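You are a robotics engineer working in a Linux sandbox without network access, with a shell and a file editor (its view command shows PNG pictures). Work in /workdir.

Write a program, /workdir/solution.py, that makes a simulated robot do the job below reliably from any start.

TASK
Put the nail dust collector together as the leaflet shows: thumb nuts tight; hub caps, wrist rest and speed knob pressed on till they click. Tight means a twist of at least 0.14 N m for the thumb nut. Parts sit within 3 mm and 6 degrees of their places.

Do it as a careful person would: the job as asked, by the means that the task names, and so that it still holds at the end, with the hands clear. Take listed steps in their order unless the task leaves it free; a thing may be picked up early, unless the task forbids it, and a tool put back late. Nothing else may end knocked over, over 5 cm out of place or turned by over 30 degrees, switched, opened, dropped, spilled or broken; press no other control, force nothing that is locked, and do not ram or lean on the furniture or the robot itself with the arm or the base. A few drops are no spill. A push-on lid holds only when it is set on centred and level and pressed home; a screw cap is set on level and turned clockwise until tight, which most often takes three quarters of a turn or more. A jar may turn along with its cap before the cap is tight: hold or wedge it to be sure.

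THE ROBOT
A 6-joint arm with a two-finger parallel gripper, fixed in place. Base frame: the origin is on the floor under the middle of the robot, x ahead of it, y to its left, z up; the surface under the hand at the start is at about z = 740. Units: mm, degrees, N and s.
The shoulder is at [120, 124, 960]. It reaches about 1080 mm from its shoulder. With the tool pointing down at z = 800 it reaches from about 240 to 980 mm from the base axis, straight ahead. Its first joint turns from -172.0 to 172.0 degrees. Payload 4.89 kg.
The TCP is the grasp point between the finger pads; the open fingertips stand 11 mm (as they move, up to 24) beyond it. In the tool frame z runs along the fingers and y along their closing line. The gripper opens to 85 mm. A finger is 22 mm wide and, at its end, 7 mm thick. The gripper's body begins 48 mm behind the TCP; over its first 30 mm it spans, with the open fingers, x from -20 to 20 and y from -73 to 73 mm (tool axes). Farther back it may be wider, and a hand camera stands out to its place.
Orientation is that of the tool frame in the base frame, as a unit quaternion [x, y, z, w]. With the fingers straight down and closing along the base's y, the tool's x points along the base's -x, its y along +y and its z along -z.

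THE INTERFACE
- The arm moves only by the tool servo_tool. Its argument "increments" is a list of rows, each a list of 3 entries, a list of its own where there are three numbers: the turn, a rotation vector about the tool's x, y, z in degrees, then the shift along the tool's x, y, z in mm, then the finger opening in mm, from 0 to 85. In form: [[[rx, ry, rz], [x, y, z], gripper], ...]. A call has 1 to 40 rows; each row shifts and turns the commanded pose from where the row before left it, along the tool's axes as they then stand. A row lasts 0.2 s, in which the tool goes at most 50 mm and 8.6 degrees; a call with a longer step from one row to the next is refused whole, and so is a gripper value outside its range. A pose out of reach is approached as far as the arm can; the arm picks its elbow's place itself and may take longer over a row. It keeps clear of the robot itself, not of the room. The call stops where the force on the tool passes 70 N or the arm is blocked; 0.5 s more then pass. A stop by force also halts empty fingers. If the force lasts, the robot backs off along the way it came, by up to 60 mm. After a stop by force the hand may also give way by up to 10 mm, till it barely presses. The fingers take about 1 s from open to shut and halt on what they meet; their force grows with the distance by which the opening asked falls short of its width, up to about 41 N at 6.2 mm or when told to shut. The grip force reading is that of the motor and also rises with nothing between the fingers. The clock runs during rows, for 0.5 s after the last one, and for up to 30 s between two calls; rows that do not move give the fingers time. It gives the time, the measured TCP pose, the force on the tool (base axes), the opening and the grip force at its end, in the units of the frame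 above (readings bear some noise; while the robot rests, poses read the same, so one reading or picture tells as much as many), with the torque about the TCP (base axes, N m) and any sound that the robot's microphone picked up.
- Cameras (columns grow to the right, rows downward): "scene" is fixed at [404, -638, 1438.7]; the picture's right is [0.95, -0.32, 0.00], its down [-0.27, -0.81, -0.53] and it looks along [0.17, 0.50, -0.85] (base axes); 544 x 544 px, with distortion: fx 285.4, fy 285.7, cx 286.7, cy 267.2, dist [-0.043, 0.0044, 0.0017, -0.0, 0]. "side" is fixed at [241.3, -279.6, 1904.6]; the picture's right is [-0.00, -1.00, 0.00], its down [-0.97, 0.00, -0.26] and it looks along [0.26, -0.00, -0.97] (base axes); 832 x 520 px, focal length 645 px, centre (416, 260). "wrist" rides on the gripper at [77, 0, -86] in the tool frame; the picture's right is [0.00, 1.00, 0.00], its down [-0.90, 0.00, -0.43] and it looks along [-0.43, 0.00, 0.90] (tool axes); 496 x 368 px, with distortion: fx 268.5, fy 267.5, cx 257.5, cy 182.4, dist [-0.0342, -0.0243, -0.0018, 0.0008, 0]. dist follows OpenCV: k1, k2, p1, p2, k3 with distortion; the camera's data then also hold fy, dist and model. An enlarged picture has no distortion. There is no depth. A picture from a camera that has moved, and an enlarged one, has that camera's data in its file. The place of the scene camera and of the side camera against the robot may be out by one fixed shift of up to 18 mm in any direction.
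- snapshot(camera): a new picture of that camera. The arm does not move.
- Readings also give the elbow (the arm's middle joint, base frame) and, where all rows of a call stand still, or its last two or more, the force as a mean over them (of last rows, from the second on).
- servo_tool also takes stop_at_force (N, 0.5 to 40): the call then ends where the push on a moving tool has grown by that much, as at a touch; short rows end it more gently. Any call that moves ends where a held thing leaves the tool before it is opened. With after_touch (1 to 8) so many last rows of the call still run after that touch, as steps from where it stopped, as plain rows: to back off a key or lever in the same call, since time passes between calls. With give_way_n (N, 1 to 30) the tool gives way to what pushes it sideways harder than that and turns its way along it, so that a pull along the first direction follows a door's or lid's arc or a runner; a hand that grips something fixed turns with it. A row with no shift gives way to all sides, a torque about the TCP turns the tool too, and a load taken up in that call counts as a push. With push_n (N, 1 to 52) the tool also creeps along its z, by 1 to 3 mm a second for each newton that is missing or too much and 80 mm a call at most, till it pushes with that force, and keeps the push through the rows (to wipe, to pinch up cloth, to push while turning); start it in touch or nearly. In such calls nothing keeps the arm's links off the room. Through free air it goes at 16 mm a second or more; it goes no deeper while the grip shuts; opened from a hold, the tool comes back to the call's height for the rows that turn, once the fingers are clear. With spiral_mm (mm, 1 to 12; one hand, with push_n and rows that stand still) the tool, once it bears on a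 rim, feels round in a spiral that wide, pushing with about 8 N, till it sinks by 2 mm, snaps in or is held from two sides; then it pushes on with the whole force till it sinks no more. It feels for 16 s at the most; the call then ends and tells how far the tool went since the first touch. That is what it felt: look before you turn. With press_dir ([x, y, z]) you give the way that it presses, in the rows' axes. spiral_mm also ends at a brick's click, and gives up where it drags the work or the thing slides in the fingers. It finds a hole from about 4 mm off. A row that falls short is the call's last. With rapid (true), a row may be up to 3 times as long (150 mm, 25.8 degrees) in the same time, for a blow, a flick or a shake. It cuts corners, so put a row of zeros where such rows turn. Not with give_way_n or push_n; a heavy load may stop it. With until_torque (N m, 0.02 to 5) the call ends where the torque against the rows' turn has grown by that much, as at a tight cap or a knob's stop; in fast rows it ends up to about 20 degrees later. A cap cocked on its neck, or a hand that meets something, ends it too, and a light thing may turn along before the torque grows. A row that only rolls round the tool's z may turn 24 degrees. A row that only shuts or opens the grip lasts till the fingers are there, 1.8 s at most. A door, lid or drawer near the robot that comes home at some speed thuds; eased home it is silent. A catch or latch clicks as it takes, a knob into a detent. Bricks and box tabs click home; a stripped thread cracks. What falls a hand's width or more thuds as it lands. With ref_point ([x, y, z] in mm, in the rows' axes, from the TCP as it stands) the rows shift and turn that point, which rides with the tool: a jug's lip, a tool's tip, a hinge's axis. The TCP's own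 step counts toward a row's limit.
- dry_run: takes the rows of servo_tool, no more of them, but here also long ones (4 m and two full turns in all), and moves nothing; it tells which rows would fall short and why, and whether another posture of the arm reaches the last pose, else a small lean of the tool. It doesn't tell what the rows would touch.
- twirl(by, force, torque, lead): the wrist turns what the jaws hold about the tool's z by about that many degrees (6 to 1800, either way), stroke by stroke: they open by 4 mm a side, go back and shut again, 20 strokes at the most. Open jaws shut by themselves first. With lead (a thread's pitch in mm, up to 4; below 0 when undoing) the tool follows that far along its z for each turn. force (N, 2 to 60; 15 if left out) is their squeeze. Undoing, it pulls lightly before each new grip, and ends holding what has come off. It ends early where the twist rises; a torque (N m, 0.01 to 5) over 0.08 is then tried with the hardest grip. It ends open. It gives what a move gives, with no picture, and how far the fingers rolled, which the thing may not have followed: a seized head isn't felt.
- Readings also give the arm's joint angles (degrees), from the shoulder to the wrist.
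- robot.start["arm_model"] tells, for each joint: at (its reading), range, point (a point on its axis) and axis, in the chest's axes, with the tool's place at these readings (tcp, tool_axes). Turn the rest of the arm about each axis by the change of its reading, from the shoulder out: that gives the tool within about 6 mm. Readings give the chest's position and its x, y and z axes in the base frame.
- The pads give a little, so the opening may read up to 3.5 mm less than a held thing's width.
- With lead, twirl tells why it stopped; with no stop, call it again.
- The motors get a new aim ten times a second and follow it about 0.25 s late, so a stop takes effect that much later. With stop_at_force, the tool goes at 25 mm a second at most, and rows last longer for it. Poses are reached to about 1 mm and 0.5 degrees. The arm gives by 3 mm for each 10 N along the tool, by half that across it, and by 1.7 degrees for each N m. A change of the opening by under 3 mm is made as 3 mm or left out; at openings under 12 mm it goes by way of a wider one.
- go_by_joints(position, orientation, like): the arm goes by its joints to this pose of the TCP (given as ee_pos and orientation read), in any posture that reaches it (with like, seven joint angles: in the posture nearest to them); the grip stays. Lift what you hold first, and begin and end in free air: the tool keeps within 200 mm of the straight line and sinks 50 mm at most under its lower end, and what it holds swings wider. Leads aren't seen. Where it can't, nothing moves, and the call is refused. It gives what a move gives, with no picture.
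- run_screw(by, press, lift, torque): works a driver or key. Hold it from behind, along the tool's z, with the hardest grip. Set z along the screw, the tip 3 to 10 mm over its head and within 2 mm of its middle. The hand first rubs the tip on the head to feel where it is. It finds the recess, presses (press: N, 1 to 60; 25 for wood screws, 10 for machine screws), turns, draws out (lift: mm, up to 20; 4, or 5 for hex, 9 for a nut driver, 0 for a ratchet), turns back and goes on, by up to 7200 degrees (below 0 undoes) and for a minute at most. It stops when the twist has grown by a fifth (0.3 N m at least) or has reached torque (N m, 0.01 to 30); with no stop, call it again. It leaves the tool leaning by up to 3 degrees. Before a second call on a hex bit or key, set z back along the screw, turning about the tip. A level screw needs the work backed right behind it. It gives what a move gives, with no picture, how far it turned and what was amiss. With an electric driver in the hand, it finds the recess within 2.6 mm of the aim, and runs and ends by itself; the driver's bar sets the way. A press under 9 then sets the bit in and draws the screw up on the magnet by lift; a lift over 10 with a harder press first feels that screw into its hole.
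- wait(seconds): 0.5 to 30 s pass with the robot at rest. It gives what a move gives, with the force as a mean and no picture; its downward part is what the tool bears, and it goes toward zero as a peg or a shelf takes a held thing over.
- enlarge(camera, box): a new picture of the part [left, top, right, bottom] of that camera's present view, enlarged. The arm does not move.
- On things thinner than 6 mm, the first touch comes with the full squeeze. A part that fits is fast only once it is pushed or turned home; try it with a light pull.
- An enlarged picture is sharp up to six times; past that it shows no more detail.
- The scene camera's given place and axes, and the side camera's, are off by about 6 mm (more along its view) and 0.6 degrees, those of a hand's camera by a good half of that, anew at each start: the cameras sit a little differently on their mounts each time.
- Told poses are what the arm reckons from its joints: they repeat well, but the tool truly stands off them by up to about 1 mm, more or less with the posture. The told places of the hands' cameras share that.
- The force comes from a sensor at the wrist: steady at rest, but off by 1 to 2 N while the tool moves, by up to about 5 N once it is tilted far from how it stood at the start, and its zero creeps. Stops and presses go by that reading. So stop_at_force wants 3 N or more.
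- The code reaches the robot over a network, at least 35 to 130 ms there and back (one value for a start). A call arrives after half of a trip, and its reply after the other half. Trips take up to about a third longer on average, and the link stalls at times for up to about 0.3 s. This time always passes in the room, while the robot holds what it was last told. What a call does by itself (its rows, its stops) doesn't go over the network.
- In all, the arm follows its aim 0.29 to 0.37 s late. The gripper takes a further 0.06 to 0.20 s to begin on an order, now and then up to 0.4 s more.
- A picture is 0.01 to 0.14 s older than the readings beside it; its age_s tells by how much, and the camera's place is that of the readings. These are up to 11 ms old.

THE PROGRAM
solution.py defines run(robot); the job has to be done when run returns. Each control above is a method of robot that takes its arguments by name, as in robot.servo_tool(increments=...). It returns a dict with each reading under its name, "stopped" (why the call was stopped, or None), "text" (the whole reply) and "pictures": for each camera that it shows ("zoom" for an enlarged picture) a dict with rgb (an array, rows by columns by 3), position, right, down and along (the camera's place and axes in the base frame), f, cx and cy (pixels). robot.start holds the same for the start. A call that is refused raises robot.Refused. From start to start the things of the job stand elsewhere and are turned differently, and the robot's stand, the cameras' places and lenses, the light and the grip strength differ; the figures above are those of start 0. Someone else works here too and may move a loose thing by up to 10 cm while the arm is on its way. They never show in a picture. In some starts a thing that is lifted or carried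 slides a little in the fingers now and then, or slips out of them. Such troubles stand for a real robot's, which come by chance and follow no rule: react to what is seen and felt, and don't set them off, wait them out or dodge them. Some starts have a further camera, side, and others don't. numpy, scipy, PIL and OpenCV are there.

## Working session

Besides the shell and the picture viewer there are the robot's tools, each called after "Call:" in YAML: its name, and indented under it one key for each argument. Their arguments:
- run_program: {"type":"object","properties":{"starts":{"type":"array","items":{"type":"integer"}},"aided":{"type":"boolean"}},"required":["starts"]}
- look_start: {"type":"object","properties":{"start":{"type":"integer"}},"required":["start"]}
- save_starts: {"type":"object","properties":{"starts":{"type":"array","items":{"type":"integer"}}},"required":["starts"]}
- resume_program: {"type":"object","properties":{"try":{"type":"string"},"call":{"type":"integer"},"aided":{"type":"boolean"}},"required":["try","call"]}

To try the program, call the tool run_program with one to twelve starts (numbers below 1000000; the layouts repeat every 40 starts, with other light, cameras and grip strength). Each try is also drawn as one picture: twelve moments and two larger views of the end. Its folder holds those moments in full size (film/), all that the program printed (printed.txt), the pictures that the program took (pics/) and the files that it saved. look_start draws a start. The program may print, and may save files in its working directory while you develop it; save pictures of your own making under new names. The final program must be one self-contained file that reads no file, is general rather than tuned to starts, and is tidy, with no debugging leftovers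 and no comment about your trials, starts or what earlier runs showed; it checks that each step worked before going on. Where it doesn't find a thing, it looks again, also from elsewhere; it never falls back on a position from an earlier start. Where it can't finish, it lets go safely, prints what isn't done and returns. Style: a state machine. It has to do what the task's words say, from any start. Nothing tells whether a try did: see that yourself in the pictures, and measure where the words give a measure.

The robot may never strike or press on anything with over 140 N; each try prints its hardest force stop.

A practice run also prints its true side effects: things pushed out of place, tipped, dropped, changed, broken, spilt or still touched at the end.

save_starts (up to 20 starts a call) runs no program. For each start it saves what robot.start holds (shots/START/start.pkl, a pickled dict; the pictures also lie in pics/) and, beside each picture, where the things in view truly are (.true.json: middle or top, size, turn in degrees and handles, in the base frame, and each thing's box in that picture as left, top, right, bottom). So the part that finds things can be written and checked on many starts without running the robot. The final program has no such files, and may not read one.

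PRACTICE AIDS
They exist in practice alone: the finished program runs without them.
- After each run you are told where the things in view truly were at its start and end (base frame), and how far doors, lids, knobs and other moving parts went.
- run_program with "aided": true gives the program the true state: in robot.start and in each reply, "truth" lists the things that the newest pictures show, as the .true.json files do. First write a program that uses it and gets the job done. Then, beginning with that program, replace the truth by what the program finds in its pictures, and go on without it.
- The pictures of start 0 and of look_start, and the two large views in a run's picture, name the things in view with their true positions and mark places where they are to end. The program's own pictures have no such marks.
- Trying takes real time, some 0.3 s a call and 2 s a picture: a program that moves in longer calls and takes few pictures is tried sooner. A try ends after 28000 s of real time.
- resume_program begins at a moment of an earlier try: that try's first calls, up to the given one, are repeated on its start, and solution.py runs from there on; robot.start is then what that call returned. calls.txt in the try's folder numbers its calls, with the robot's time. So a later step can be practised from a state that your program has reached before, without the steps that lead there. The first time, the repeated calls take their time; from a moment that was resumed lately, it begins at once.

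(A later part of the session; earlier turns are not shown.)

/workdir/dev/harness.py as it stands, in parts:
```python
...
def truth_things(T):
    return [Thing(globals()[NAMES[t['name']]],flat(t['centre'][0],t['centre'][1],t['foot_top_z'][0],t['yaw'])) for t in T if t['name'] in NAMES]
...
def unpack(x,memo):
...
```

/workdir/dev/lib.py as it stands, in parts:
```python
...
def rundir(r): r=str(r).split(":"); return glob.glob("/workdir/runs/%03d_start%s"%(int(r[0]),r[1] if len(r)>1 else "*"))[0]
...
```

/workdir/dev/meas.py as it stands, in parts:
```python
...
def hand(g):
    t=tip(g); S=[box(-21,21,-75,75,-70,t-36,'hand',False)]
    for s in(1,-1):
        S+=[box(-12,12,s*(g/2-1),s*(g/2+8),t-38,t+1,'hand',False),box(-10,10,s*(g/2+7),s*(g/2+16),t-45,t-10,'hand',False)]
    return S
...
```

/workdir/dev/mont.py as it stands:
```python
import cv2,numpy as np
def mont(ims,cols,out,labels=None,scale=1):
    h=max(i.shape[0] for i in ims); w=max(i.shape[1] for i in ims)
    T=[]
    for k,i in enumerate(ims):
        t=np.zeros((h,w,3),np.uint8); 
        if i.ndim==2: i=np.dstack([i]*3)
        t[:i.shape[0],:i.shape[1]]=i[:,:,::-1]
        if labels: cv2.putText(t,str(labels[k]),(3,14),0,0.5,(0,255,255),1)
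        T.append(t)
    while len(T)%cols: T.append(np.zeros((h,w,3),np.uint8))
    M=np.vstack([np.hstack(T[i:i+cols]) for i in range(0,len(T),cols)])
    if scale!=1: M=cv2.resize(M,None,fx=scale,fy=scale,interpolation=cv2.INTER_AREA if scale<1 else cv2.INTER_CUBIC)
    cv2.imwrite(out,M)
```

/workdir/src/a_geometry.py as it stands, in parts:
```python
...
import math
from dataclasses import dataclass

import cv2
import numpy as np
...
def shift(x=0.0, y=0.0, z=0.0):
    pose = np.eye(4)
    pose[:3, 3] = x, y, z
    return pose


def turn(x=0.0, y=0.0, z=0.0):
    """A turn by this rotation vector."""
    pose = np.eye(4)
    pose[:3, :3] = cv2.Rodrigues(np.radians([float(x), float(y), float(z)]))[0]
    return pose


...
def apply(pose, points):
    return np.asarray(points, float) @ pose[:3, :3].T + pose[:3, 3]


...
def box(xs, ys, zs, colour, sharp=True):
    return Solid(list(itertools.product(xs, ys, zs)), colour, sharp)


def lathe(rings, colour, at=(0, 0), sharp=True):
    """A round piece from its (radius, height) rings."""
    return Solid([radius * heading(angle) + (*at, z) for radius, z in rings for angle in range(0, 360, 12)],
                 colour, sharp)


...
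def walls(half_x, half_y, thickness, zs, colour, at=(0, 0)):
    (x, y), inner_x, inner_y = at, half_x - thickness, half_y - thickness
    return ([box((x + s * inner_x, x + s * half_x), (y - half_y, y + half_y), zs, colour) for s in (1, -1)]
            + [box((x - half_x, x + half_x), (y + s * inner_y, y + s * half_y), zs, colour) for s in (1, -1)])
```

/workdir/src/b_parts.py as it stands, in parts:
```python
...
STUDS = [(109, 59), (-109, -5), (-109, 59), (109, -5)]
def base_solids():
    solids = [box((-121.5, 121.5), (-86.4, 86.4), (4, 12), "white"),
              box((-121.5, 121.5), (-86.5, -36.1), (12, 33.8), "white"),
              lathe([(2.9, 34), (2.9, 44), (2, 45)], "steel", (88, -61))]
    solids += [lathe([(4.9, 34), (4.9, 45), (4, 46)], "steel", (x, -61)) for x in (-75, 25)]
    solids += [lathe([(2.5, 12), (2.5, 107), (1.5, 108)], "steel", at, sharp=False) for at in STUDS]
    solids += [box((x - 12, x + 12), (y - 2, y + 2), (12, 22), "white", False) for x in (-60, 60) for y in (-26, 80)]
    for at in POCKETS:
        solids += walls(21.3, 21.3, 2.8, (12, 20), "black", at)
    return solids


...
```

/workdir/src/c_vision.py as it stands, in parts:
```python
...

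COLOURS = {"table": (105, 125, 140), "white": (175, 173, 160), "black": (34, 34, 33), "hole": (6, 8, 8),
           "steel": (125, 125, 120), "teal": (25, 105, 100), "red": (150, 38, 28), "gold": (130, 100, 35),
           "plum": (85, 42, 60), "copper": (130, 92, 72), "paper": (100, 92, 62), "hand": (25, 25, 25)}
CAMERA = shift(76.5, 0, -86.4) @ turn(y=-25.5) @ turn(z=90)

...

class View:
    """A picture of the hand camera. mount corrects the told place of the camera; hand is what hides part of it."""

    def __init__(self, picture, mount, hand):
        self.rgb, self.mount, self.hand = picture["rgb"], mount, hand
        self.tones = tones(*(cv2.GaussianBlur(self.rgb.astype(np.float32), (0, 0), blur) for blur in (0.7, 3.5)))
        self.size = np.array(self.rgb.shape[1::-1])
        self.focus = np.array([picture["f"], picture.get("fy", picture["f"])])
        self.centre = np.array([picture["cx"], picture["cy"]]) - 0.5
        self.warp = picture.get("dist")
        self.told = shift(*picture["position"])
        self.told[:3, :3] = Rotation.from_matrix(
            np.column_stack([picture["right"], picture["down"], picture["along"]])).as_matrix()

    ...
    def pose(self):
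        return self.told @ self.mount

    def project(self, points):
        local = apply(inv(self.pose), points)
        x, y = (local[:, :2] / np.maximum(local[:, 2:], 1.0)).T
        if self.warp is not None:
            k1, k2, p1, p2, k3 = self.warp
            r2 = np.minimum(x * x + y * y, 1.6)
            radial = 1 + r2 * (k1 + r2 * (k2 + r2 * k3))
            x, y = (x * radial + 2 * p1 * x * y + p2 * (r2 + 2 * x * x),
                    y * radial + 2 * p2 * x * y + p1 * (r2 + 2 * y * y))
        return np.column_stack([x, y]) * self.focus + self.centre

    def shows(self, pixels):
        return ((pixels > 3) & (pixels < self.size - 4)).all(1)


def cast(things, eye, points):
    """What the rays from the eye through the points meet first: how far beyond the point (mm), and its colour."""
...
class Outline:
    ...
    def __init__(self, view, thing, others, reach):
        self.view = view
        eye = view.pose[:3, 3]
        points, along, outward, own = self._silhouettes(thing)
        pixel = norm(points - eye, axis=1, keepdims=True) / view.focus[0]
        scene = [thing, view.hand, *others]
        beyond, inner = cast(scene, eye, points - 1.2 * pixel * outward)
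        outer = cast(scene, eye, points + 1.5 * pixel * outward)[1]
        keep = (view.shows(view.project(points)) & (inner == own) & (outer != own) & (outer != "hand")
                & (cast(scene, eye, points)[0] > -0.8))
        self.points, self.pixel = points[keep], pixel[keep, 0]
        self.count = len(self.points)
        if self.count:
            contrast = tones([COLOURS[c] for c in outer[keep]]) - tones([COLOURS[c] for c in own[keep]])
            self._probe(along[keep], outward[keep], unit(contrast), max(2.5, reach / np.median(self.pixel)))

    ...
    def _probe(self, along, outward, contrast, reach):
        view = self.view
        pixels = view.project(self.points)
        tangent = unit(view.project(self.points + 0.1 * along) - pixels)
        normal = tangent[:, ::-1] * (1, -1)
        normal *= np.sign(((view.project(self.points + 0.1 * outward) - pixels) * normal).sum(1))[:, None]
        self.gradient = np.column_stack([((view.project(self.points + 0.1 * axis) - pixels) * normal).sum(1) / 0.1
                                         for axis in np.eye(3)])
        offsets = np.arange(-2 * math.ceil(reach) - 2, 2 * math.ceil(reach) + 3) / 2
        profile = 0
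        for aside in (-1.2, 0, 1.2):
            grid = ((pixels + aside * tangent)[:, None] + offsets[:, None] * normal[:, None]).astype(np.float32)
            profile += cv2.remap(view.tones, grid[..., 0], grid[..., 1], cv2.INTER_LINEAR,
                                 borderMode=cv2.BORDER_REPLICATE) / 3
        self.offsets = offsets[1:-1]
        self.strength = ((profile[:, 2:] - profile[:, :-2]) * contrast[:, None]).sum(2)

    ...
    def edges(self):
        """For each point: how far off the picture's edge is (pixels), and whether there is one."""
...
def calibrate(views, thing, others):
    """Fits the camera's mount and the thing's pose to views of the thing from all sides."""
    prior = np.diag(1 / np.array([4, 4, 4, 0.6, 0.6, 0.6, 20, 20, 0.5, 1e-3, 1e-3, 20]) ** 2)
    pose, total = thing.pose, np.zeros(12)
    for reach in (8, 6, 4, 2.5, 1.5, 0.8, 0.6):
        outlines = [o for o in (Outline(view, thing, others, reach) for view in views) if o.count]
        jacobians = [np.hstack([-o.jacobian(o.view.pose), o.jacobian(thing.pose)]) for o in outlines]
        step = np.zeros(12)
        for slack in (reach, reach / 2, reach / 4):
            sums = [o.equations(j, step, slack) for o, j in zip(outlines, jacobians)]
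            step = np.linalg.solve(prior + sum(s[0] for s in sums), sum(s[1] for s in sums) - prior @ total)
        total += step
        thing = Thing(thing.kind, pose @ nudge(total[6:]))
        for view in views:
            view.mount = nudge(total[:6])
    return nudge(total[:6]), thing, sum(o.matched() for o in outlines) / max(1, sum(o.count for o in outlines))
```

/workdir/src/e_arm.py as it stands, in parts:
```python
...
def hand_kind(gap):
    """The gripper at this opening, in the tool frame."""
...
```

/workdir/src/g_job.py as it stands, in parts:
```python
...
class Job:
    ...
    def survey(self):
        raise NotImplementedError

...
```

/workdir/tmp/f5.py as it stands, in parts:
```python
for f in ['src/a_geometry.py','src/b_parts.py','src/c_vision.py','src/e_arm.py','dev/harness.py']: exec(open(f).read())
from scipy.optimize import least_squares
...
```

```bash
cd /workdir && cat src/g_job.py build.py dev/harness.py dev/devrun.py
```

```text
# ---------------------------------------------------------------- the job

class Job:
    """The state machine. Each state does one step, checks it and returns the next state."""

    def __init__(self, robot):
        self.arm, self.scene = Arm(robot), Scene()
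        self.eye, self.pilot = Eye(robot, self.arm), Pilot(self.arm, self.scene)
        self.todo = leaflet_steps()
        self.part = self.grasp = self.setting = None

    @property
    def seat(self):
        return self.todo[0]

    @property
    def held(self):
        return Thing(self.pilot.load.kind, self.arm.pose @ self.pilot.load.pose)

    def run(self, state):
        while state:
            state = state()

    def survey(self):
        raise NotImplementedError

    def calibrate(self):
        """Views the base from several sides, which tells both its place and how the camera sits."""
        base, views = self.scene.base, []
        bearing = self.arm.kinematics.polar(base.place)[1]
        for yaw, lean in ((0, 15), (75, 0), (150, -10), (0, -25), (-85, 0), (-170, -10)):
            pose = hand_down((0, 0, 0), bearing + yaw, lean)
            camera = pose @ CAMERA
            pose[:3, 3] = base.place + 20 * UP - 290 * camera[:3, 2] - camera[:3, 3]
            if self.pilot.room(pose, self.scene.things()) > 15:
                self.pilot.travel(pose)
                views.append(self.eye.look(base, 15))
        others = self.scene.things(but=base)
        base = fit(views, base, others, (12, 12, 0, 0, 0, 5))[0]
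        self.eye.mount, self.scene.base, quality = calibrate(views, base, others)
        return self.choose

    def choose(self):
        if not self.todo:
            return self.finish
        parts = [part for part in self.scene.loose if part.kind is self.seat.kind]
        self.part = min(parts, key=lambda part: self.arm.kinematics.polar(part.place)[0])
        return self.locate

    def suits(self, load, width):
        return self.pilot.best_setting(self.scene.base.pose @ self.seat.pose, load, width) is not None

    def locate(self):
        """Looks at the part from above the grasp."""
        part, things = self.part, self.scene.things()
        grasp = self.pilot.best_grasp(part, self.suits)
        stands = [shift(z=up) @ grasp.pose @ shift(z=-back) for back, up in ((100, 0), (70, 40), (40, 70), (70, 0))]
        self.pilot.travel(max(stands, key=lambda pose: min(15, self.pilot.room(pose, things))))
        found, quality = fit([self.eye.look(part, 14)], part, self.scene.things(but=part),
                             (12, 12, 0, 0, 0, min(part.kind.period / 2, 12 if part.kind.radius > 45 else 45)))
        part.pose = found.pose
        return self.pick

    def pick(self):
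        arm, part = self.arm, self.part
        self.grasp = grasp = self.pilot.best_grasp(part, self.suits)
        arm.set_fingers(grasp.opening)
        self.pilot.travel(grasp.above)
        if arm.slide(grasp.pose, stride=3, stop_at_force=6):
            raise Trouble(f"the fingers met something on their way to the {part.kind.name}")
        arm.set_fingers(max(0, grasp.width - 9))
        if not grasp.width - 5 < arm.gap < grasp.width + 4:
            raise Trouble(f"the fingers didn't close on the {part.kind.name}")
        pose = inv(arm.pose) @ part.pose
        pose[1, 3] = 0
        self.pilot.load = Thing(part.kind, pose)
        self.scene.loose.remove(part)
        self.scene.cleared.append(apply(part.pose, part.kind.skin)[:, :2])
        arm.slide(shift(z=20) @ arm.pose, stride=5)
        return self.bring_near if grasp.lean else self.carry

    def bring_near(self):
        """Sets the part down where it can be taken afresh with upright fingers."""
        arm, load = self.arm, self.pilot.load
        tool = self.pilot.free_spot(load, self.grasp.width) @ inv(load.pose)
        self.pilot.travel(shift(z=20) @ tool)
        arm.slide(shift(z=-2) @ tool, stride=2, stop_at_force=4)
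        self.part = self.held
        self.part.pose = flat(*self.part.place[:2], TABLE_Z, yaw_of(self.part.pose))
        self.let_go(12)
        self.scene.loose.append(self.part)
        return self.locate

    def let_go(self, spare):
        self.arm.set_fingers(max(14, self.grasp.width + spare))
        self.pilot.load = None
        self.arm.slide(shift(z=self.grasp.approach) @ self.arm.pose, stride=8)

    def carry(self):
        load = self.pilot.load
        target = self.pilot.best_setting(self.scene.base.pose @ self.seat.pose, load, self.grasp.width)
        self.setting = inv(self.scene.base.pose) @ target
        self.pilot.travel(shift(z=self.seat.hover) @ target @ inv(load.pose))
        return self.align

    def align(self):
        """Finds how the part sits in the hand, and where the base is now."""
        arm, scene, held = self.arm, self.scene, self.held
        near, wide = self.eye.look(held, 6), self.eye.look()
        spread = (2.5, 2.5, 0.3, 0.3, 0.3, 4 if held.kind.period else 0)
        held, quality = fit([near], held, scene.things(), spread)
        self.pilot.load = Thing(held.kind, inv(arm.pose) @ held.pose)
        scene.base, quality = fit([wide, near], scene.base, scene.things(but=scene.base) + [held], (3, 3, 0, 0, 0, 1.5))
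        return self.insert

    def tool_at(self, height):
        return self.scene.base.pose @ shift(z=height) @ self.setting @ inv(self.pilot.load.pose)

    def height(self):
        """How far the held part is over its seat."""
        return self.held.place[2] - TABLE_Z - self.seat.pose[2, 3]

    def insert(self):
        arm, seat = self.arm, self.seat
        arm.slide(self.tool_at(seat.hover))
        arm.slide(self.tool_at(seat.guide + 4), stride=5, stop_at_force=5)
        arm.slide(self.tool_at(-3), stride=1.5, stop_at_force=5)
        if seat.joint == "loose" and self.height() > 2:
            arm.send(arm.still(10), push_n=10, spiral_mm=4)
        return {"loose": self.release, "click": self.press, "thread": self.screw}[seat.joint]

    def press(self):
        self.arm.send(self.arm.still(10), push_n=30, spiral_mm=3)
        return self.release

    def screw(self):
        self.arm.note(self.arm.robot.twirl(by=1800, force=30, torque=0.2, lead=2))
        return self.release

    def release(self):
        self.let_go(8)
        self.seat.pose = self.setting
        self.scene.filled.append(self.todo.pop(0))
        return self.check

    def check(self):
        return self.choose

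    def finish(self):
        return None


"""build.py final | dev [--truth] [--resume RUN CALL [STATE]] [--stop EXPR]"""
import sys,glob,pickle,zlib,base64
a=sys.argv[1:]; src=''.join(open(f).read() for f in sorted(glob.glob('/workdir/src/[a-g]_*.py')))
if a[0]=='final': out=src+open('/workdir/src/h_run.py').read()
else:
    res=''
    if '--resume' in a:
        i=a.index('--resume'); P=pickle.load(open(glob.glob('/workdir/runs/%s_*/points.pkl'%a[i+1])[0],'rb'))
        k=[k for k in P if k[0]==int(a[i+2]) and (len(a)<i+4 or a[i+3].startswith('--') or k[1]==a[i+3])][0]; print('resume',k)
        res=base64.b64encode(zlib.compress(pickle.dumps(P[k]))).decode()
    stop='lambda job,state: '+a[a.index('--stop')+1] if '--stop' in a else 'None'
    out=src+open('/workdir/dev/harness.py').read()+'RESUME=%r\nAIDED_SURVEY=%r\nSTOP=%s\n'%(res,'--truth' in a,stop)+open('/workdir/dev/devrun.py').read()
    if '--extra' in a: out+=open(a[a.index('--extra')+1]).read()
open('/workdir/solution.py','w').write(out); compile(out,'solution.py','exec'); print('built',len(out.split('\n')),'lines')


# ================= development harness (not part of the final program)
import pickle, base64, zlib, time, traceback
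NAMES={'dust collector base':'BASE','fan motor':'MOTOR','fan rotor':'ROTOR','fan duct':'DUCT','pleated filter':'FILTER','grille':'GRILLE','hub cap':'CAP','thumb nut':'NUT','wrist rest':'REST','speed knob':'KNOB'}
def truth_things(T):
    return [Thing(globals()[NAMES[t['name']]],flat(t['centre'][0],t['centre'][1],t['foot_top_z'][0],t['yaw'])) for t in T if t['name'] in NAMES]
KINDS={k.name:k for k in list(globals().values()) if isinstance(k,Kind)}
def _kind(name,gap=None): return KINDS[name] if name!='hand' else hand_kind(gap)
def fmt(p): return '(%.1f %.1f %.1f yaw %.1f tilt %.1f)'%(*p[:3,3],yaw_of(p),tilt_of(p))
def pack(x):
    """objects -> plain data"""
    if isinstance(x,Kind): return ('K',x.name,next((g for g,k in _hands.items() if k is x),None))
    if isinstance(x,(Thing,Seat,Grasp,View)): return ('O',type(x).__name__,id(x),{k:pack(v) for k,v in vars(x).items() if k!='tones'})
    if isinstance(x,list): return [pack(v) for v in x]
    if isinstance(x,dict): return {k:pack(v) for k,v in x.items()}
    return x
def unpack(x,memo):
    if isinstance(x,tuple) and x and isinstance(x[0],str) and x[0]=='K': return _kind(x[1],x[2])
    if isinstance(x,tuple) and x and isinstance(x[0],str) and x[0]=='O':
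        if x[2] not in memo:
            o=object.__new__(globals()[x[1]]); memo[x[2]]=o; o.__dict__.update({k:unpack(v,memo) for k,v in x[3].items()})
            if x[1]=='View': o.tones=tones(*(cv2.GaussianBlur(o.rgb.astype(np.float32),(0,0),b) for b in (0.7,3.5)))
        return memo[x[2]]
    if isinstance(x,list): return [unpack(v,memo) for v in x]
    if isinstance(x,dict): return {k:unpack(v,memo) for k,v in x.items()}
    return x
def overlay(view,thing,others,scale=1):
    im=cv2.resize(view.rgb,None,fx=scale,fy=scale,interpolation=cv2.INTER_CUBIC).copy()
    o=Outline(view,thing,others,0.6)
    if o.count:
        off,found=o.edges(); ok=found&(abs(off)<0.9+0.2/o.pixel)
        for p,k in zip(view.project(o.points),ok): cv2.circle(im,tuple(int(round(a)) for a in (p+.5)*scale-.5),1,(255,255,0) if k else (255,0,255),-1)
    return im
class Spy:
    def __init__(s,robot,n=0):
        s._r=robot; s.start=robot.start; s.Refused=robot.Refused; s.n=n; s.truth=robot.start.get('truth',[]); s.seen=list(s.truth); s.verbose=False
    def __getattr__(s,name):
        def call(**kw):
            r=getattr(s._r,name)(**kw); s.n+=1
            if r.get('pictures') and 'truth' in r: s.truth=r['truth']; s.seen+=r['truth']
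            opts={k:v for k,v in kw.items() if k not in('increments','camera','box')}
            if 'ee_pos' in r and (opts or r['stopped'] or r.get('sound') or s.verbose):
                extra={k:v for k,v in r.items() if k not in STD and 'joints allow' not in k and not k.startswith('stopped')}
                print('   #%d %s %s z=%.1f F=%s T=%s gap=%.1f stop=%s %s'%(s.n,name,opts,r['ee_pos'][2],list(map(float,r['contact_force'])),list(map(float,r['torque'])),r['finger_gap'],(r['stopped'] or '').split('; the commanded')[0].replace('the force on the tool changed by as much as was asked','TOUCH').replace('stopped in ',''),extra))
                if name=='twirl' and s.verbose: s.text=r['text']; print('      TEXT',' | '.join(l for l in r['text'].split('\n') if l.split(':')[0] not in STD and not l.startswith('truth'))[:500])
            return r
        return call
STD={'time','ee_pos','orientation','contact_force','torque','finger_gap','grip_force','joint angles','elbow','chest position','chest axes','stopped','text','pictures','truth','mean force'}
FITS=[]; SPY=[None]
_fit=fit
def logged_fit(views,thing,others,spread,frame=None):
    t0=time.time(); t,q=_fit(views,thing,others,spread,frame); spy=SPY[0]
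    c=[x for x in spy.truth if NAMES.get(x['name']) and globals()[NAMES[x['name']]] is t.kind]; tr=''
    if c:
        mid=apply(t.pose,(0,0,t.kind.height/2)); x=min(c,key=lambda x:norm(mid-x['centre'])); tr='err %s yaw %.1f truetilt %s'%((mid-x['centre']).round(1),wrap(yaw_of(t.pose)-x['yaw'],t.kind.period) if t.kind.period else 0,x['tilt'])
    print('   fit%d %s %s q=%.2f moved %s %s %.2fs'%(len(FITS),t.kind.name,fmt(t.pose),q,steps_of(inv(thing.pose)@t.pose).round(1),tr,time.time()-t0))
    FITS.append(pack(dict(views=list(views),thing=thing,others=list(others),spread=spread,frame=frame,result=t,q=q,truth=spy.truth,call=spy.n,state=SPY[1] if len(SPY)>1 else '')))
    return t,q
def save_state(job):
    return pack(dict(job={k:v for k,v in vars(job).items() if k not in('arm','scene','eye','pilot')},scene=dict(vars(job.scene)),mount=job.eye.mount,offset=job.eye.offset,load=job.pilot.load,opening=job.arm.opening,aim=job.arm.aim))
def load_state(job,d):
    d=unpack(d,{}); vars(job).update(d['job']); vars(job.scene).update(d['scene']); job.eye.mount=d['mount']; job.eye.offset=d['offset']; job.pilot.load=d['load']; job.arm.opening=d['opening']; job.arm.aim=d['aim']

class DevJob(Job):
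    def survey(self):
        spy=SPY[0]; self.arm.slide(shift(z=1110-self.arm.pose[2,3])@self.arm.pose,stride=40); views=[]
        for radius,bearing in ((430,0),(770,0),(770,-23),(770,-46),(560,-55),(430,-28)):
            self.pilot.travel(hand_down(self.arm.kinematics.root*(1,1,0)+radius*heading(bearing)+1110*UP,bearing,0)); views.append(self.eye.look())
        pickle.dump(pack(dict(views=views,truth=spy.seen)),open('survey.pkl','wb'))
        T={}
        for t in spy.seen: T[(t['name'],tuple(t['centre']))]=t
        things=truth_things(T.values())
        self.scene.base=[t for t in things if t.kind is BASE][-1]; self.scene.loose=[t for t in things if t.kind is not BASE]
        print('   survey',len(things))
        return self.calibrate
def run(robot):
    global fit,print
    import builtins; log=open('log.txt','w',buffering=1); print=lambda *a: builtins.print(*a,file=log)
    fit=logged_fit
    blob=pickle.loads(zlib.decompress(base64.b64decode(RESUME))) if RESUME else None
    spy=Spy(robot,blob['call'] if blob else 0); SPY[:]=[spy,'']
    if blob: spy.start=dict(blob['start'],**{k:v for k,v in robot.start.items() if k!='pictures'}); spy.start.update(blob['readings'])
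    job=(DevJob if AIDED_SURVEY else Job)(spy); state=job.survey
    if blob: load_state(job,blob['state']); state=getattr(job,blob['next'])
    p=robot.start if not blob else blob['start']
    small=dict(p,pictures={'wrist':dict(p['pictures']['wrist'],rgb=np.zeros_like(p['pictures']['wrist']['rgb']))}); small.pop('truth',None); small.pop('text',None)
    points={}; t0=time.time()
    try:
        while state:
            SPY[1]=state.__name__
            points[spy.n,state.__name__]=dict(call=spy.n,next=state.__name__,state=save_state(job),start=small,readings={k:v for k,v in job.arm.reply.items() if k not in('truth','text','pictures')})
            print('#%d %s %s t=%.0f real=%.0f'%(spy.n,state.__name__,job.todo[0].kind.name if job.todo else '',job.arm.reply['time'],time.time()-t0), 'height %.1f'%job.height() if job.pilot.load and state.__name__ in('press','screw','release') else '')
            if STOP and STOP(job,state): break
            state=job.step(state) if hasattr(job,'step') else state()
    except Exception: print(traceback.format_exc()); builtins.print(traceback.format_exc()[-300:])
    builtins.print('END #%d'%spy.n,SPY[1],'left',len(job.todo))
    pickle.dump(points,open('points.pkl','wb')); pickle.dump(FITS,open('fits.pkl','wb'))
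```

```bash
cd /workdir && cat dev/lib.py dev/dims.py dev/showfits.py dev/truth.py tmp/b1.py; ls runs runs/013_start0 runs/013_start0/pics shots/0 shots/0/pics; cat runs/013_start0/log.txt
```

```text
import sys,glob; sys.path.insert(0,'/workdir/dev')
for f in sorted(glob.glob('/workdir/src/[a-g]_*.py'))+['/workdir/dev/harness.py']: exec(compile(open(f).read(),f,'exec'))
from mont import mont
def rundir(r): r=str(r).split(":"); return glob.glob("/workdir/runs/%03d_start%s"%(int(r[0]),r[1] if len(r)>1 else "*"))[0]
def loadfits(r): return [unpack(f,{}) for f in pickle.load(open(rundir(r)+'/fits.pkl','rb'))]
exec(open('/workdir/dev/lib.py').read())
np.set_printoptions(suppress=True,linewidth=200)
class Out2(Outline):
    """keeps which vertices each point lies between"""
    def __init__(s,view,thing,others,reach):
        Outline.__init__(s,view,thing,others,reach)
        if s.count:
            from scipy.spatial import cKDTree
            i=cKDTree(s._all).query(s.points)[1]; s.ia,s.ib,s.t,s.sid=[np.concatenate(c)[i] for c in zip(*s._idx)]
    def _silhouettes(self, thing):
        eye, found = self.view.pose[:3, 3], [(np.zeros((0, 3)),) * 3 + (np.zeros(0, object),)]; self._idx=[]; o=0
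        for k,solid in enumerate(thing.kind.solids):
            o+=len(solid.points)
            corners = apply(thing.pose, solid.points); local = apply(inv(self.view.pose), corners)
            if not solid.sharp or local[:, 2].min() < 5: continue
            pixels = (local[:, :2] / local[:, 2:] * self.view.focus).astype(np.float32)
            start = cv2.convexHull(pixels, returnPoints=False)[:, 0]; end = np.roll(start, -1)
            lengths = norm(pixels[end] - pixels[start], axis=1); run = np.r_[0, np.cumsum(lengths)]
            at = np.linspace(0, run[-1], int(np.clip(run[-1] / 5, 10, 500)), endpoint=False) + 0.01
            side = np.searchsorted(run, at) - 1; chord = corners[end[side]] - corners[start[side]]; t=(at - run[side]) / lengths[side]
            points = corners[start[side]] + chord * t[:, None]
            outward = unit(np.cross(chord, points - eye)); outward *= np.sign(((points - corners.mean(0)) * outward).sum(1))[:, None]
            found.append((points, unit(chord), outward, np.full(len(points), solid.colour, object)))
            b=o-len(solid.points); self._idx.append((start[side]+b,end[side]+b,t,np.full(len(t),k)))
        r=[np.concatenate(column) for column in zip(*found)]; self._all=r[0]; return r
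def bundle(groups,make,par,free,reaches=(1.5,1,.8,.6),pri=1.0,mount=False,bias=True):
    """groups: dict(views,pose,others,spread6)"""
    par=dict(par); p0=dict(par); n=len(free)+1; B=0
    for reach in reaches:
        solids=make(par); kind=Kind('x',solids,360); V0=np.vstack([s.points for s in solids])
        dV=[(np.vstack([s.points for s in make(dict(par,**{k:par[k]+.01}))])-V0)/.01 for k in free]
        data=[]
        for g in groups:
            th=Thing(kind,g['pose']); Js=[];R=[];W=[]
            for v in g['views']:
                o=Out2(v,th,g['others'],reach)
                if not o.count: continue
                off,ok=o.edges(); gl=o.gradient@th.pose[:3,:3]
                Jd=np.column_stack([((d[o.ia]*(1-o.t[:,None])+d[o.ib]*o.t[:,None])*gl).sum(1) for d in dV]+[np.ones(o.count)*bias])
                Jl=np.hstack([o.jacobian(th.pose),-o.jacobian(v.pose)])
                Js.append(np.hstack([Jd,Jl])); R.append(off-B); W.append(ok/np.hypot(.35,.08/o.pixel)**2*min(1,100/o.count))
                v.last=o
            if Js: data.append((g,np.vstack(Js),np.concatenate(R),np.concatenate(W)))
        x=np.zeros(n); xs=[np.zeros(12) for _ in data]
        for it in range(4):
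            H=np.diag([1/pri**2]*(n-1)+[4.]); b=np.array([(p0[k]-par[k])/pri**2 for k in free]+[-4*B]); back=[]; res=[]
            for (g,J,r,w),xl in zip(data,xs):
                e=r-J@np.r_[x,xl]; ww=w/(1+(e/max(.7,reach*(1-it/4)))**2)**2; res.append(e[w>0]); A=(J.T*ww)@J; c=(J.T*ww)@r
                P=np.diag(1/np.maximum(np.r_[g['spread'],[4,4,4,.6,.6,.6] if mount else [0]*6],1e-4)**2); Ai=inv(A[n:,n:]+P)
                H+=A[:n,:n]-A[:n,n:]@Ai@A[n:,:n]; b+=c[:n]-A[:n,n:]@Ai@c[n:]; back.append((Ai,A[n:,:n],c[n:]))
            x=np.linalg.solve(H,b); xs=[Ai@(c-A@x) for Ai,A,c in back]
        for k,d in zip(free,x): par[k]+=d
        B+=x[-1]
        for (g,*_),xl in zip(data,xs):
            g['pose']=g['pose']@nudge(xl[:6])
            if mount:
                for v in g['views']: v.mount=v.mount@nudge(xl[6:])
    res=np.concatenate(res); sd=np.sqrt(np.diag(inv(H)))
    print('median|res| %.2f px, in 1px %.2f, bias %.2f px'%(np.median(abs(res)),(abs(res)<1).mean(),B),' '.join('%s=%.2f(%.2f)'%(k,par[k],s) for k,s in zip(free,sd)))
    return par,Kind('x',make(par),360)
exec(open('/workdir/dev/lib.py').read())
F=loadfits(sys.argv[1]); idx=[int(a) for a in sys.argv[2:]] or range(len(F)); ims=[];L=[]
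for i in idx:
    f=F[i]
    for v in f['views'][:2]: ims.append(overlay(v,f['result'],f['others'])); L.append('%d %s %s q=%.2f'%(i,f['state'],f['thing'].kind.name,f['q']))
mont(ims,4 if len(ims)<13 else 6,'/workdir/tmp/a.png',labels=L,scale=1 if len(ims)<13 else .67)
import json,glob
def truth(s):
    th={}
    for f in glob.glob(f'/workdir/shots/{s}/pics/*.true.json'):
        for t in json.load(open(f))['things']:
            th[(t['name'],tuple(t['centre']))]=t
    return list(th.values())
exec(open('/workdir/dev/dims.py').read())
G=[]
for d in sorted(glob.glob('runs/01[13]_*')):
    f=unpack(pickle.load(open(d+'/fits.pkl','rb'))[0],{})
    m,b,q=calibrate(f['views'],f['result'],f['others']); t=[x for x in f['truth'] if 'base' in x['name']][0]
    print(d,len(f['views']),steps_of(m).round(2),(b.place-[*t['centre'][:2],740]).round(1),round(wrap(yaw_of(b.pose)-t['yaw']),2),round(q,2))
    G.append(dict(views=f['views'],pose=b.pose,others=f['others'],spread=[5,5,0,0,0,2],truth=t))
def make(p):
    S=[box((-p['hx'],p['hx']),(-80,p['hy']),(p['z0'],p['pz']),'white'),box((-p['chx'],p['chx']),(p['cy0'],p['cy1']),(p['cz0'],p['cz']),'white'),
       lathe([(p['kr'],p['cz']),(p['kr'],p['kh']-1),(p['kr']-1,p['kh'])],'steel',(p['p3'],p['py']))]
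    S+=[lathe([(p['pr'],p['cz']),(p['pr'],p['ph']-1),(p['pr']-1,p['ph'])],'steel',(p[k],p['py'])) for k in('p1','p2')]
    S+=[lathe([(p['sr'],12),(p['sr'],p['sz']-1),(p['sr']-1,p['sz'])],'steel',(a*p['sx'],p['sy']+b*p['sd'])) for a in(1,-1) for b in(1,-1)]
    S+=[box((x-12,x+12),(y-2,y+2),(12,22),'white',False) for x in(-60,60) for y in(-26,80)]
    for a in(1,-1): S+=walls(p['fo'],p['fo'],p['ft'],(p['pz'],p['fz']),'black',(a*p['fx'],p['fy']))
    return S
P=dict(hx=122,hy=87,z0=4,pz=12,chx=122,cy0=-87,cy1=-36,cz0=4,cz=34,kr=3,kh=45,p3=88,py=-61,pr=5,ph=46,p1=-75,p2=25,sr=2.5,sz=108,sx=109,sy=27,sd=32,fo=21.3,ft=2.8,fz=20,fx=46,fy=27)
P,K=bundle(G,make,P,[k for k in P if k not in('chx','hy','cy0')],mount=True,reaches=(2,1.5,1,1))
for g in G: print(steps_of(g['views'][0].mount).round(2),(g['pose'][:3,3]-[*g['truth']['centre'][:2],740]).round(1),round(wrap(yaw_of(g['pose'])-g['truth']['yaw']),2))
mont([overlay(v,Thing(K,g['pose']),g['others'],2) for g in G[4:6] for v in g['views'][1:4:2]],2,'tmp/a.png')
runs:
003_start2
004_start2
005_start4
006_start7
007_start12
008_start7
009_start7
010_start7
011_start12
011_start19
011_start32
011_start33
012_start12
013_start0
013_start10
013_start13
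013_start14
013_start15
013_start22
013_start23
013_start25
013_start29
013_start30
013_start35
013_start38

runs/013_start0:
calls.txt
film
film.png
fits.pkl
log.txt
pics
points.pkl
printed.txt
solution.py
survey.pkl

runs/013_start0/pics:
000_scene.json
000_scene.png
000_side.json
000_side.png
000_wrist.json
000_wrist.png
003_wrist.json
003_wrist.png
006_wrist.json
006_wrist.png
008_wrist.json
008_wrist.png
011_wrist.json
011_wrist.png
013_wrist.json
013_wrist.png
016_wrist.json
016_wrist.png
018_zoom.json
018_zoom.png
021_zoom.json
021_zoom.png
023_zoom.json
023_zoom.png
026_zoom.json
026_zoom.png
028_zoom.json
028_zoom.png
031_zoom.json
031_zoom.png

shots/0:
pics
start.pkl

shots/0/pics:
000_scene.json
000_scene.png
000_scene.true.json
000_side.json
000_side.png
000_side.true.json
000_wrist.json
000_wrist.png
000_wrist.true.json
#0 survey fan motor t=0 real=0 
   survey 16
#13 calibrate fan motor t=19 real=17 
   fit0 base (654.4 -260.7 740.0 yaw -90.2 tilt 0.0) q=0.48 moved [ 0.7  0.4  0.   0.   0.  -0.2] err [ 0.4 -0.7  0. ] yaw -0.2 truetilt 0 0.37s
#25 choose fan motor t=41 real=35 
```

View /workdir/start0/pics/000_scene.png

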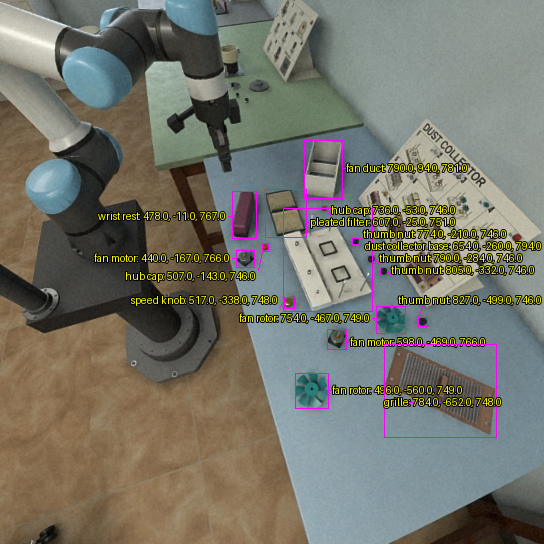

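```bash
cd /workdir && cat dev/mont.py; cat > tmp/s1.py <<'E'
exec(open('/workdir/dev/lib.py').read())
S=unpack(pickle.load(open(rundir(sys.argv[1])+'/survey.pkl','rb')),{})
mont([v.rgb for v in S['views']],3,'tmp/a.png')
E
python3 tmp/s1.py 13:23
```

```text
import cv2,numpy as np
def mont(ims,cols,out,labels=None,scale=1):
    h=max(i.shape[0] for i in ims); w=max(i.shape[1] for i in ims)
    T=[]
    for k,i in enumerate(ims):
        t=np.zeros((h,w,3),np.uint8); 
        if i.ndim==2: i=np.dstack([i]*3)
        t[:i.shape[0],:i.shape[1]]=i[:,:,::-1]
        if labels: cv2.putText(t,str(labels[k]),(3,14),0,0.5,(0,255,255),1)
        T.append(t)
    while len(T)%cols: T.append(np.zeros((h,w,3),np.uint8))
    M=np.vstack([np.hstack(T[i:i+cols]) for i in range(0,len(T),cols)])
    if scale!=1: M=cv2.resize(M,None,fx=scale,fy=scale,interpolation=cv2.INTER_AREA if scale<1 else cv2.INTER_CUBIC)
    cv2.imwrite(out,M)
```

View /workdir/tmp/a.png

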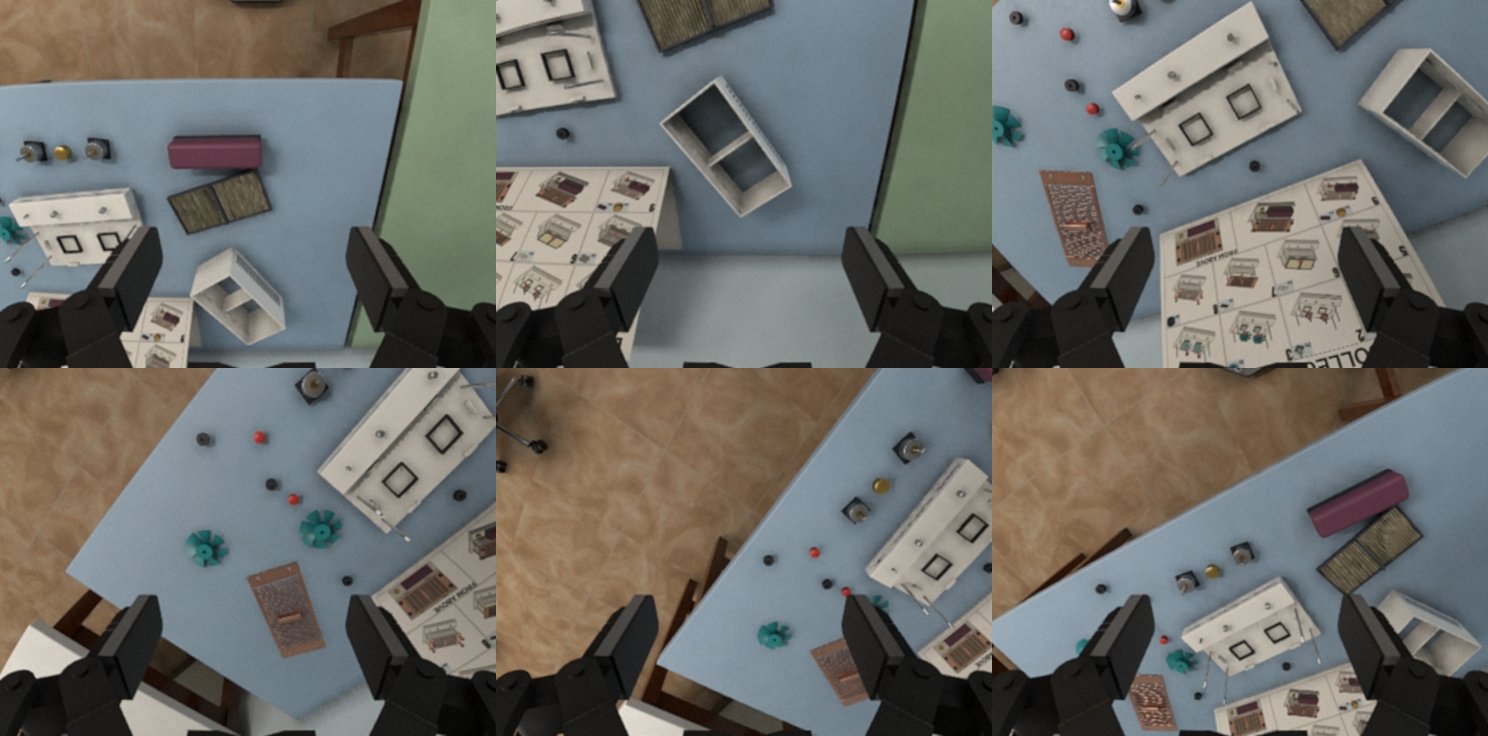

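```bash
cd /workdir && python3 - <<'E'
import re
s=open('src/b_parts.py').read()
s=s.replace('''    solids = [box((-121.5, 121.5), (-86.4, 86.4), (4, 12), "white"),
              box((-121.5, 121.5), (-86.5, -36.1), (12, 33.8), "white"),
              lathe([(2.9, 34), (2.9, 44), (2, 45)], "steel", (88, -61))]
    solids += [lathe([(4.9, 34), (4.9, 45), (4, 46)], "steel", (x, -61)) for x in (-75, 25)]
    solids += [lathe([(2.5, 12), (2.5, 107), (1.5, 108)], "steel", at, sharp=False) for at in STUDS]
''','''    solids = [box((-122, 122), (-87, 87), (4, 12), "white"),
              box((-122, 122), (-87, -35.5), (4.5, 34), "white"),
              lathe([(3, 34), (3, 44), (2, 45)], "steel", (88, -61))]
    solids += [lathe([(5, 34), (5, 45), (4, 46)], "steel", (x, -61)) for x in (-75, 25)]
    solids += [lathe([(2.5, 12), (2.5, 107), (1.5, 108)], "steel", at) for at in STUDS]
''').replace('walls(21.3, 21.3, 2.8, (12, 20)','walls(21.4, 21.4, 3, (12, 20)')
open('src/b_parts.py','w').write(s)
s=open('src/c_vision.py').read()
s=s.replace('''        pixels = view.project(self.points)
        tangent''','''        pixels = view.project(self.points)
        tangent''')
s=s.replace('''grid = ((pixels + aside * tangent)[:, None] + offsets[:, None] * normal[:, None]).astype(np.float32)''','''grid = (pixels + aside * tangent - EDGE_INSET * normal)[:, None] + offsets[:, None] * normal[:, None]
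            grid = grid.astype(np.float32)''')
s=s.replace('CAMERA = shift','EDGE_INSET = 0.34\nCAMERA = shift')
s=s.replace('np.array([4, 4, 4, 0.6,','np.array([4, 4, 8, 0.6,')
open('src/c_vision.py','w').write(s)
E
cat > dev/surveys.py <<'E'
exec(open('/workdir/dev/lib.py').read())
np.set_printoptions(suppress=True,linewidth=200,precision=2)
def surveys(pat='runs/0*'):
    for d in sorted(glob.glob('/workdir/'+pat)):
        if not glob.glob(d+'/survey.pkl'): continue
        S=unpack(pickle.load(open(d+'/survey.pkl','rb')),{})
        T={}
        for t in S['truth']: T[(t['name'],tuple(t['centre']))]=t
        S['things']=truth_things(T.values()); S['name']=d.split('/')[-1]; S['dir']=d
        P=pickle.load(open(d+'/points.pkl','rb')); S['mount']=list(P.values())[-1]['state']['mount']
        for v in S['views']: v.hand.kind=hand_kind(85)
        yield S
E
cat > tmp/c1.py <<'E'
exec(open('/workdir/dev/surveys.py').read())
D={}
for S in surveys():
    tabs=[]
    for v in S['views']:
        v.mount=S['mount']; v.hand.pose=v.pose@inv(CAMERA)
        rgb=cv2.GaussianBlur(v.rgb.astype(np.float32),(0,0),0.8); L=np.log(rgb+12)
        bl=(L[...,2]-L[...,0]>0.12)&(L[...,2]>L[...,1]-0.02)&(rgb[...,2]>70)
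        tab=np.median(L[bl],0); tabs.append(np.r_[np.exp(tab)-12,bl.mean()])
        for t in S['things']:
            g=np.random.default_rng(0).uniform(t.kind.low,t.kind.high,(300,3)); P=apply(t.pose,g); px=v.project(P); ok=v.shows(px)
            if not ok.any(): continue
            P=P[ok]; px=px[ok]; eye=v.pose[:3,3]
            b1,c1=cast([t],eye,P); b2,c2=cast([v.hand]+S['things'],eye,P); ok=(abs(b1-b2)<.01)&(c1!='table')
            for a in((2,0,0),(-2,0,0),(0,2,0),(0,-2,0)): ok&=cast([v.hand]+S['things'],eye,P+a)[1]==c1
            for p,c in zip(px[ok],c1[ok]): D.setdefault((t.kind.name,c),[]).append(L[int(p[1]+.5),int(p[0]+.5)]-tab)
        P=np.random.default_rng(0).uniform((450,-600,740),(750,100,740),(300,3)); px=v.project(P); ok=v.shows(px)&(cast([v.hand]+S['things'],v.pose[:3,3],P)[1]=='table')
        for p in px[ok]: D.setdefault(('table','table'),[]).append(L[int(p[1]+.5),int(p[0]+.5)]-tab)
    print(S['name'],len(S['things']),np.array(tabs)[:,:3].min(0).round(),np.array(tabs)[:,:3].max(0).round(),np.array(tabs)[:,3])
pickle.dump(D,open('tmp/col.pkl','wb'))
for k,a in D.items():
    a=np.array(a); f=np.column_stack([a.mean(1),a[:,0]-a[:,1],a[:,2]-a[:,1]])
    print(k,len(a),*[np.percentile(f[:,i],[5,50,95]) for i in range(3)])
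E
python3 tmp/c1.py
```

```text
008_start7 16 [101. 117. 126.] [125. 144. 154.] [0.41 0.35 0.39 0.45 0.28 0.24 0.4 ]
011_start12 16 [ 87. 110. 124.] [109. 137. 152.] [0.43 0.51 0.41 0.49 0.31 0.27 0.41]
011_start19 16 [ 96. 113. 120.] [121. 141. 147.] [0.43 0.28 0.34 0.41 0.31 0.25 0.45]
011_start32 16 [112. 138. 151.] [126. 156. 176.] [0.42 0.52 0.44 0.47 0.29 0.24 0.41]
011_start33 16 [100. 114. 126.] [134. 152. 166.] [0.43 0.31 0.37 0.41 0.3  0.26 0.43]
013_start0 16 [ 88. 102. 108.] [111. 127. 131.] [0.4  0.31 0.27 0.32 0.29 0.37]
013_start10 16 [112. 131. 143.] [132. 152. 164.] [0.34 0.29 0.41 0.42 0.32 0.44]
013_start13 16 [111. 138. 160.] [145. 177. 205.] [0.34 0.46 0.5  0.39 0.28 0.3 ]
013_start14 16 [ 94. 115. 130.] [119. 146. 163.] [0.48 0.51 0.41 0.46 0.35 0.46]
013_start15 16 [ 95. 113. 126.] [129. 151. 165.] [0.4  0.33 0.37 0.38 0.3  0.37]
013_start22 16 [ 99. 114. 124.] [126. 141. 151.] [0.38 0.22 0.26 0.38 0.32 0.43]
013_start23 16 [107. 122. 133.] [121. 138. 150.] [0.34 0.31 0.38 0.38 0.29 0.36]
013_start25 16 [ 96. 116. 129.] [135. 161. 178.] [0.35 0.42 0.44 0.37 0.27 0.3 ]
013_start29 16 [101. 117. 128.] [123. 141. 152.] [0.31 0.3  0.4  0.38 0.27 0.36]
013_start30 16 [104. 126. 136.] [141. 165. 176.] [0.42 0.32 0.39 0.44 0.33 0.4 ]
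013_start35 16 [106. 130. 145.] [132. 162. 177.] [0.49 0.54 0.43 0.44 0.36 0.49]
013_start38 16 [103. 122. 136.] [135. 158. 173.] [0.4  0.3  0.4  0.41 0.35 0.48]
('base', 'white') 14583 [-0.14  0.25  0.43] [0.14 0.15 0.16] [-0.14 -0.13 -0.12]
('base', 'black') 304 [-1.24 -0.74 -0.12] [0.11 0.15 0.17] [-0.16 -0.13 -0.1 ]
('base', 'steel') 168 [-0.24 -0.02  0.26] [0.06 0.13 0.15] [-0.14 -0.11 -0.06]
('fan motor', 'steel') 13454 [-0.67 -0.34  0.18] [0.03 0.12 0.17] [-0.18 -0.1  -0.01]
('fan motor', 'black') 1150 [-1.51 -1.02 -0.43] [-0.    0.06  0.12] [-0.08 -0.03  0.01]
('fan rotor', 'teal') 18202 [-0.96 -0.46 -0.03] [-0.86 -0.62 -0.19] [-0.08 -0.06 -0.03]
('fan motor', 'gold') 101 [-0.77 -0.58 -0.23] [0.18 0.25 0.32] [-0.59 -0.37 -0.23]
('fan duct', 'white') 8638 [-0.54  0.02  0.28] [0.11 0.14 0.16] [-0.15 -0.12 -0.09]
('filter', 'paper') 9501 [-0.78 -0.41 -0.24] [0.17 0.19 0.21] [-0.3  -0.27 -0.24]
('filter', 'black') 488 [-1.14 -0.85 -0.59] [0.04 0.12 0.16] [-0.17 -0.07 -0.01]
('grille', 'copper') 14308 [-0.56 -0.39 -0.19] [0.16 0.25 0.39] [-0.25 -0.12 -0.07]
('hub cap', 'red') 24096 [-0.79 -0.48 -0.08] [0.45 0.87 1.08] [-0.23 -0.15 -0.04]
('thumb nut', 'black') 40789 [-1.3  -0.99 -0.51] [0.   0.07 0.13] [-0.08 -0.04  0.01]
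('thumb nut', 'hole') 874 [-1.57 -1.24 -0.9 ] [0.05 0.1  0.14] [-0.1  -0.06 -0.03]
('wrist rest', 'plum') 10693 [-0.72 -0.54 -0.38] [0.45 0.55 0.59] [0.06 0.11 0.14]
('table', 'table') 10672 [-0.52 -0.02  0.14] [-0.01  0.01  0.06] [-0.05 -0.    0.01]
('speed knob', 'gold') 14697 [-0.69 -0.47  0.35] [0.14 0.28 0.33] [-0.71 -0.57 -0.24]
('fan rotor', 'hole') 77 [-1.26 -0.88 -0.48] [-1.18 -1.   -0.43] [-0.08 -0.07 -0.04]
('wrist rest', 'black') 39 [-1.36 -1.11 -0.83] [0.04 0.11 0.23] [-0.03 -0.    0.03]
```

```bash
cd /workdir && python3 - <<'E'
s=open('src/c_vision.py').read()
a=s.index('COLOURS = {'); b=s.index('class View:')
s=s[:a]+'''# Colours against the table's, on a log scale: (lightness, red over green, blue over green), and how much each varies.
COLOURS = {"table": ((-0.1, 0.01, -0.01), (0.3, 0.04, 0.035)),
           "white": ((0.12, 0.15, -0.125), (0.3, 0.035, 0.035)),
           "steel": ((-0.3, 0.12, -0.1), (0.3, 0.05, 0.05)),
           "black": ((-1.1, 0.08, -0.05), (0.28, 0.07, 0.07)),
           "hole": ((-1.7, 0.1, -0.06), (0.2, 0.07, 0.07)),
           "hand": ((-1.3, 0.12, -0.1), (0.3, 0.05, 0.05)),
           "teal": ((-0.5, -0.65, -0.06), (0.35, 0.22, 0.06)),
           "red": ((-0.48, 0.87, -0.16), (0.3, 0.2, 0.08)),
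           "gold": ((-0.35, 0.27, -0.57), (0.4, 0.08, 0.12)),
           "plum": ((-0.54, 0.53, 0.11), (0.25, 0.1, 0.06)),
           "copper": ((-0.35, 0.32, -0.17), (0.25, 0.1, 0.07)),
           "paper": ((-0.48, 0.19, -0.27), (0.25, 0.035, 0.04))}
HUES = np.array([[1 / 3, 1 / 3, 1 / 3], [1, -1, 0], [0, -1, 1]], np.float32)
EDGE_INSET = 0.34
CAMERA = shift(76.5, 0, -86.4) @ turn(y=-25.5) @ turn(z=90)


def tones(logs):
    """Log colours on a scale on which a change of hue counts for more than shade does."""
    return logs - 0.55 * logs.mean(-1, keepdims=True)


TONES = {name: tones(inv(HUES) @ middle) for name, (middle, _) in COLOURS.items()}


'''+s[b:]
s=s.replace('''        self.tones = tones(*(cv2.GaussianBlur(self.rgb.astype(np.float32), (0, 0), blur) for blur in (0.7, 3.5)))
''','')
s=s.replace('''    def project(self, points):''','''    def blurred(self, width):
        return cv2.GaussianBlur(self.rgb.astype(np.float32), (0, 0), width) + 12

    @cached_property
    def tones(self):
        """The log scale is taken as straight about each pixel's surroundings, so that it doesn't shift edges."""
        around = self.blurred(3.5)
        return tones(np.log(around) + self.blurred(0.7) / around - 1)

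    @cached_property
    def shares(self):
        """For each colour, a map of how surely each pixel has it. The table's blue is the white balance."""
        hues = np.log(self.blurred(0.8)) @ HUES.T
        light, red, blue = hues.reshape(-1, 3).T
        table = (blue - red > 0.12) & (blue > -0.02) & (red > -0.35) & (light > 4.3)
        hues -= np.median(hues.reshape(-1, 3)[table], axis=0) if table.mean() > 0.01 else (4.92, -0.15, 0.08)
        odds = {name: (1 + (((hues - middle) / spread) ** 2).sum(2) / 6) ** -4.5
                for name, (middle, spread) in COLOURS.items() if name not in ("hole", "hand", "steel")}
        total = sum(odds.values()) + 0.003
        shares = {name: (odd / total).astype(np.float32) for name, odd in odds.items()}
        return dict(shares, hole=shares["black"], steel=shares["white"])

    def project(self, points):''')
s=s.replace('''contrast = tones([COLOURS[c] for c in outer[keep]]) - tones([COLOURS[c] for c in own[keep]])''','''contrast = np.array([TONES[a] - TONES[b] for a, b in zip(outer[keep], own[keep])])''')
open('src/c_vision.py','w').write(s)
s=open('src/a_geometry.py').read()
s=s.replace('from dataclasses import dataclass\n','from dataclasses import dataclass\nfrom functools import cached_property\n')
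open('src/a_geometry.py','w').write(s)
s=open('dev/harness.py').read()
s=s.replace("if k!='tones'","if k not in('tones','shares','clear')").replace("""            if x[1]=='View': o.tones=tones(*(cv2.GaussianBlur(o.rgb.astype(np.float32),(0,0),b) for b in (0.7,3.5)))\n""","")
open('dev/harness.py','w').write(s)
E
cat > tmp/c2.py <<'E'
exec(open('/workdir/dev/surveys.py').read())
PAL={"table":(60,90,200),"white":(255,255,255),"black":(0,0,0),"teal":(0,255,200),"red":(255,0,0),"gold":(255,220,0),"plum":(200,0,200),"copper":(220,120,40),"paper":(100,140,0)}
ims=[]
for pat in sys.argv[1:]:
  for S in surveys('runs/'+pat):
    for v in S['views'][1:4]:
        tot=sum(v.shares[c] for c in PAL)
        ims.append((sum(v.shares[c][...,None]*np.array(p) for c,p in PAL.items())+(1-tot)[...,None]*128).astype(np.uint8))
mont(ims,3,'tmp/a.png')
E
python3 tmp/c2.py 013_start23 013_start14 013_start0
```

```text
(no output)
```

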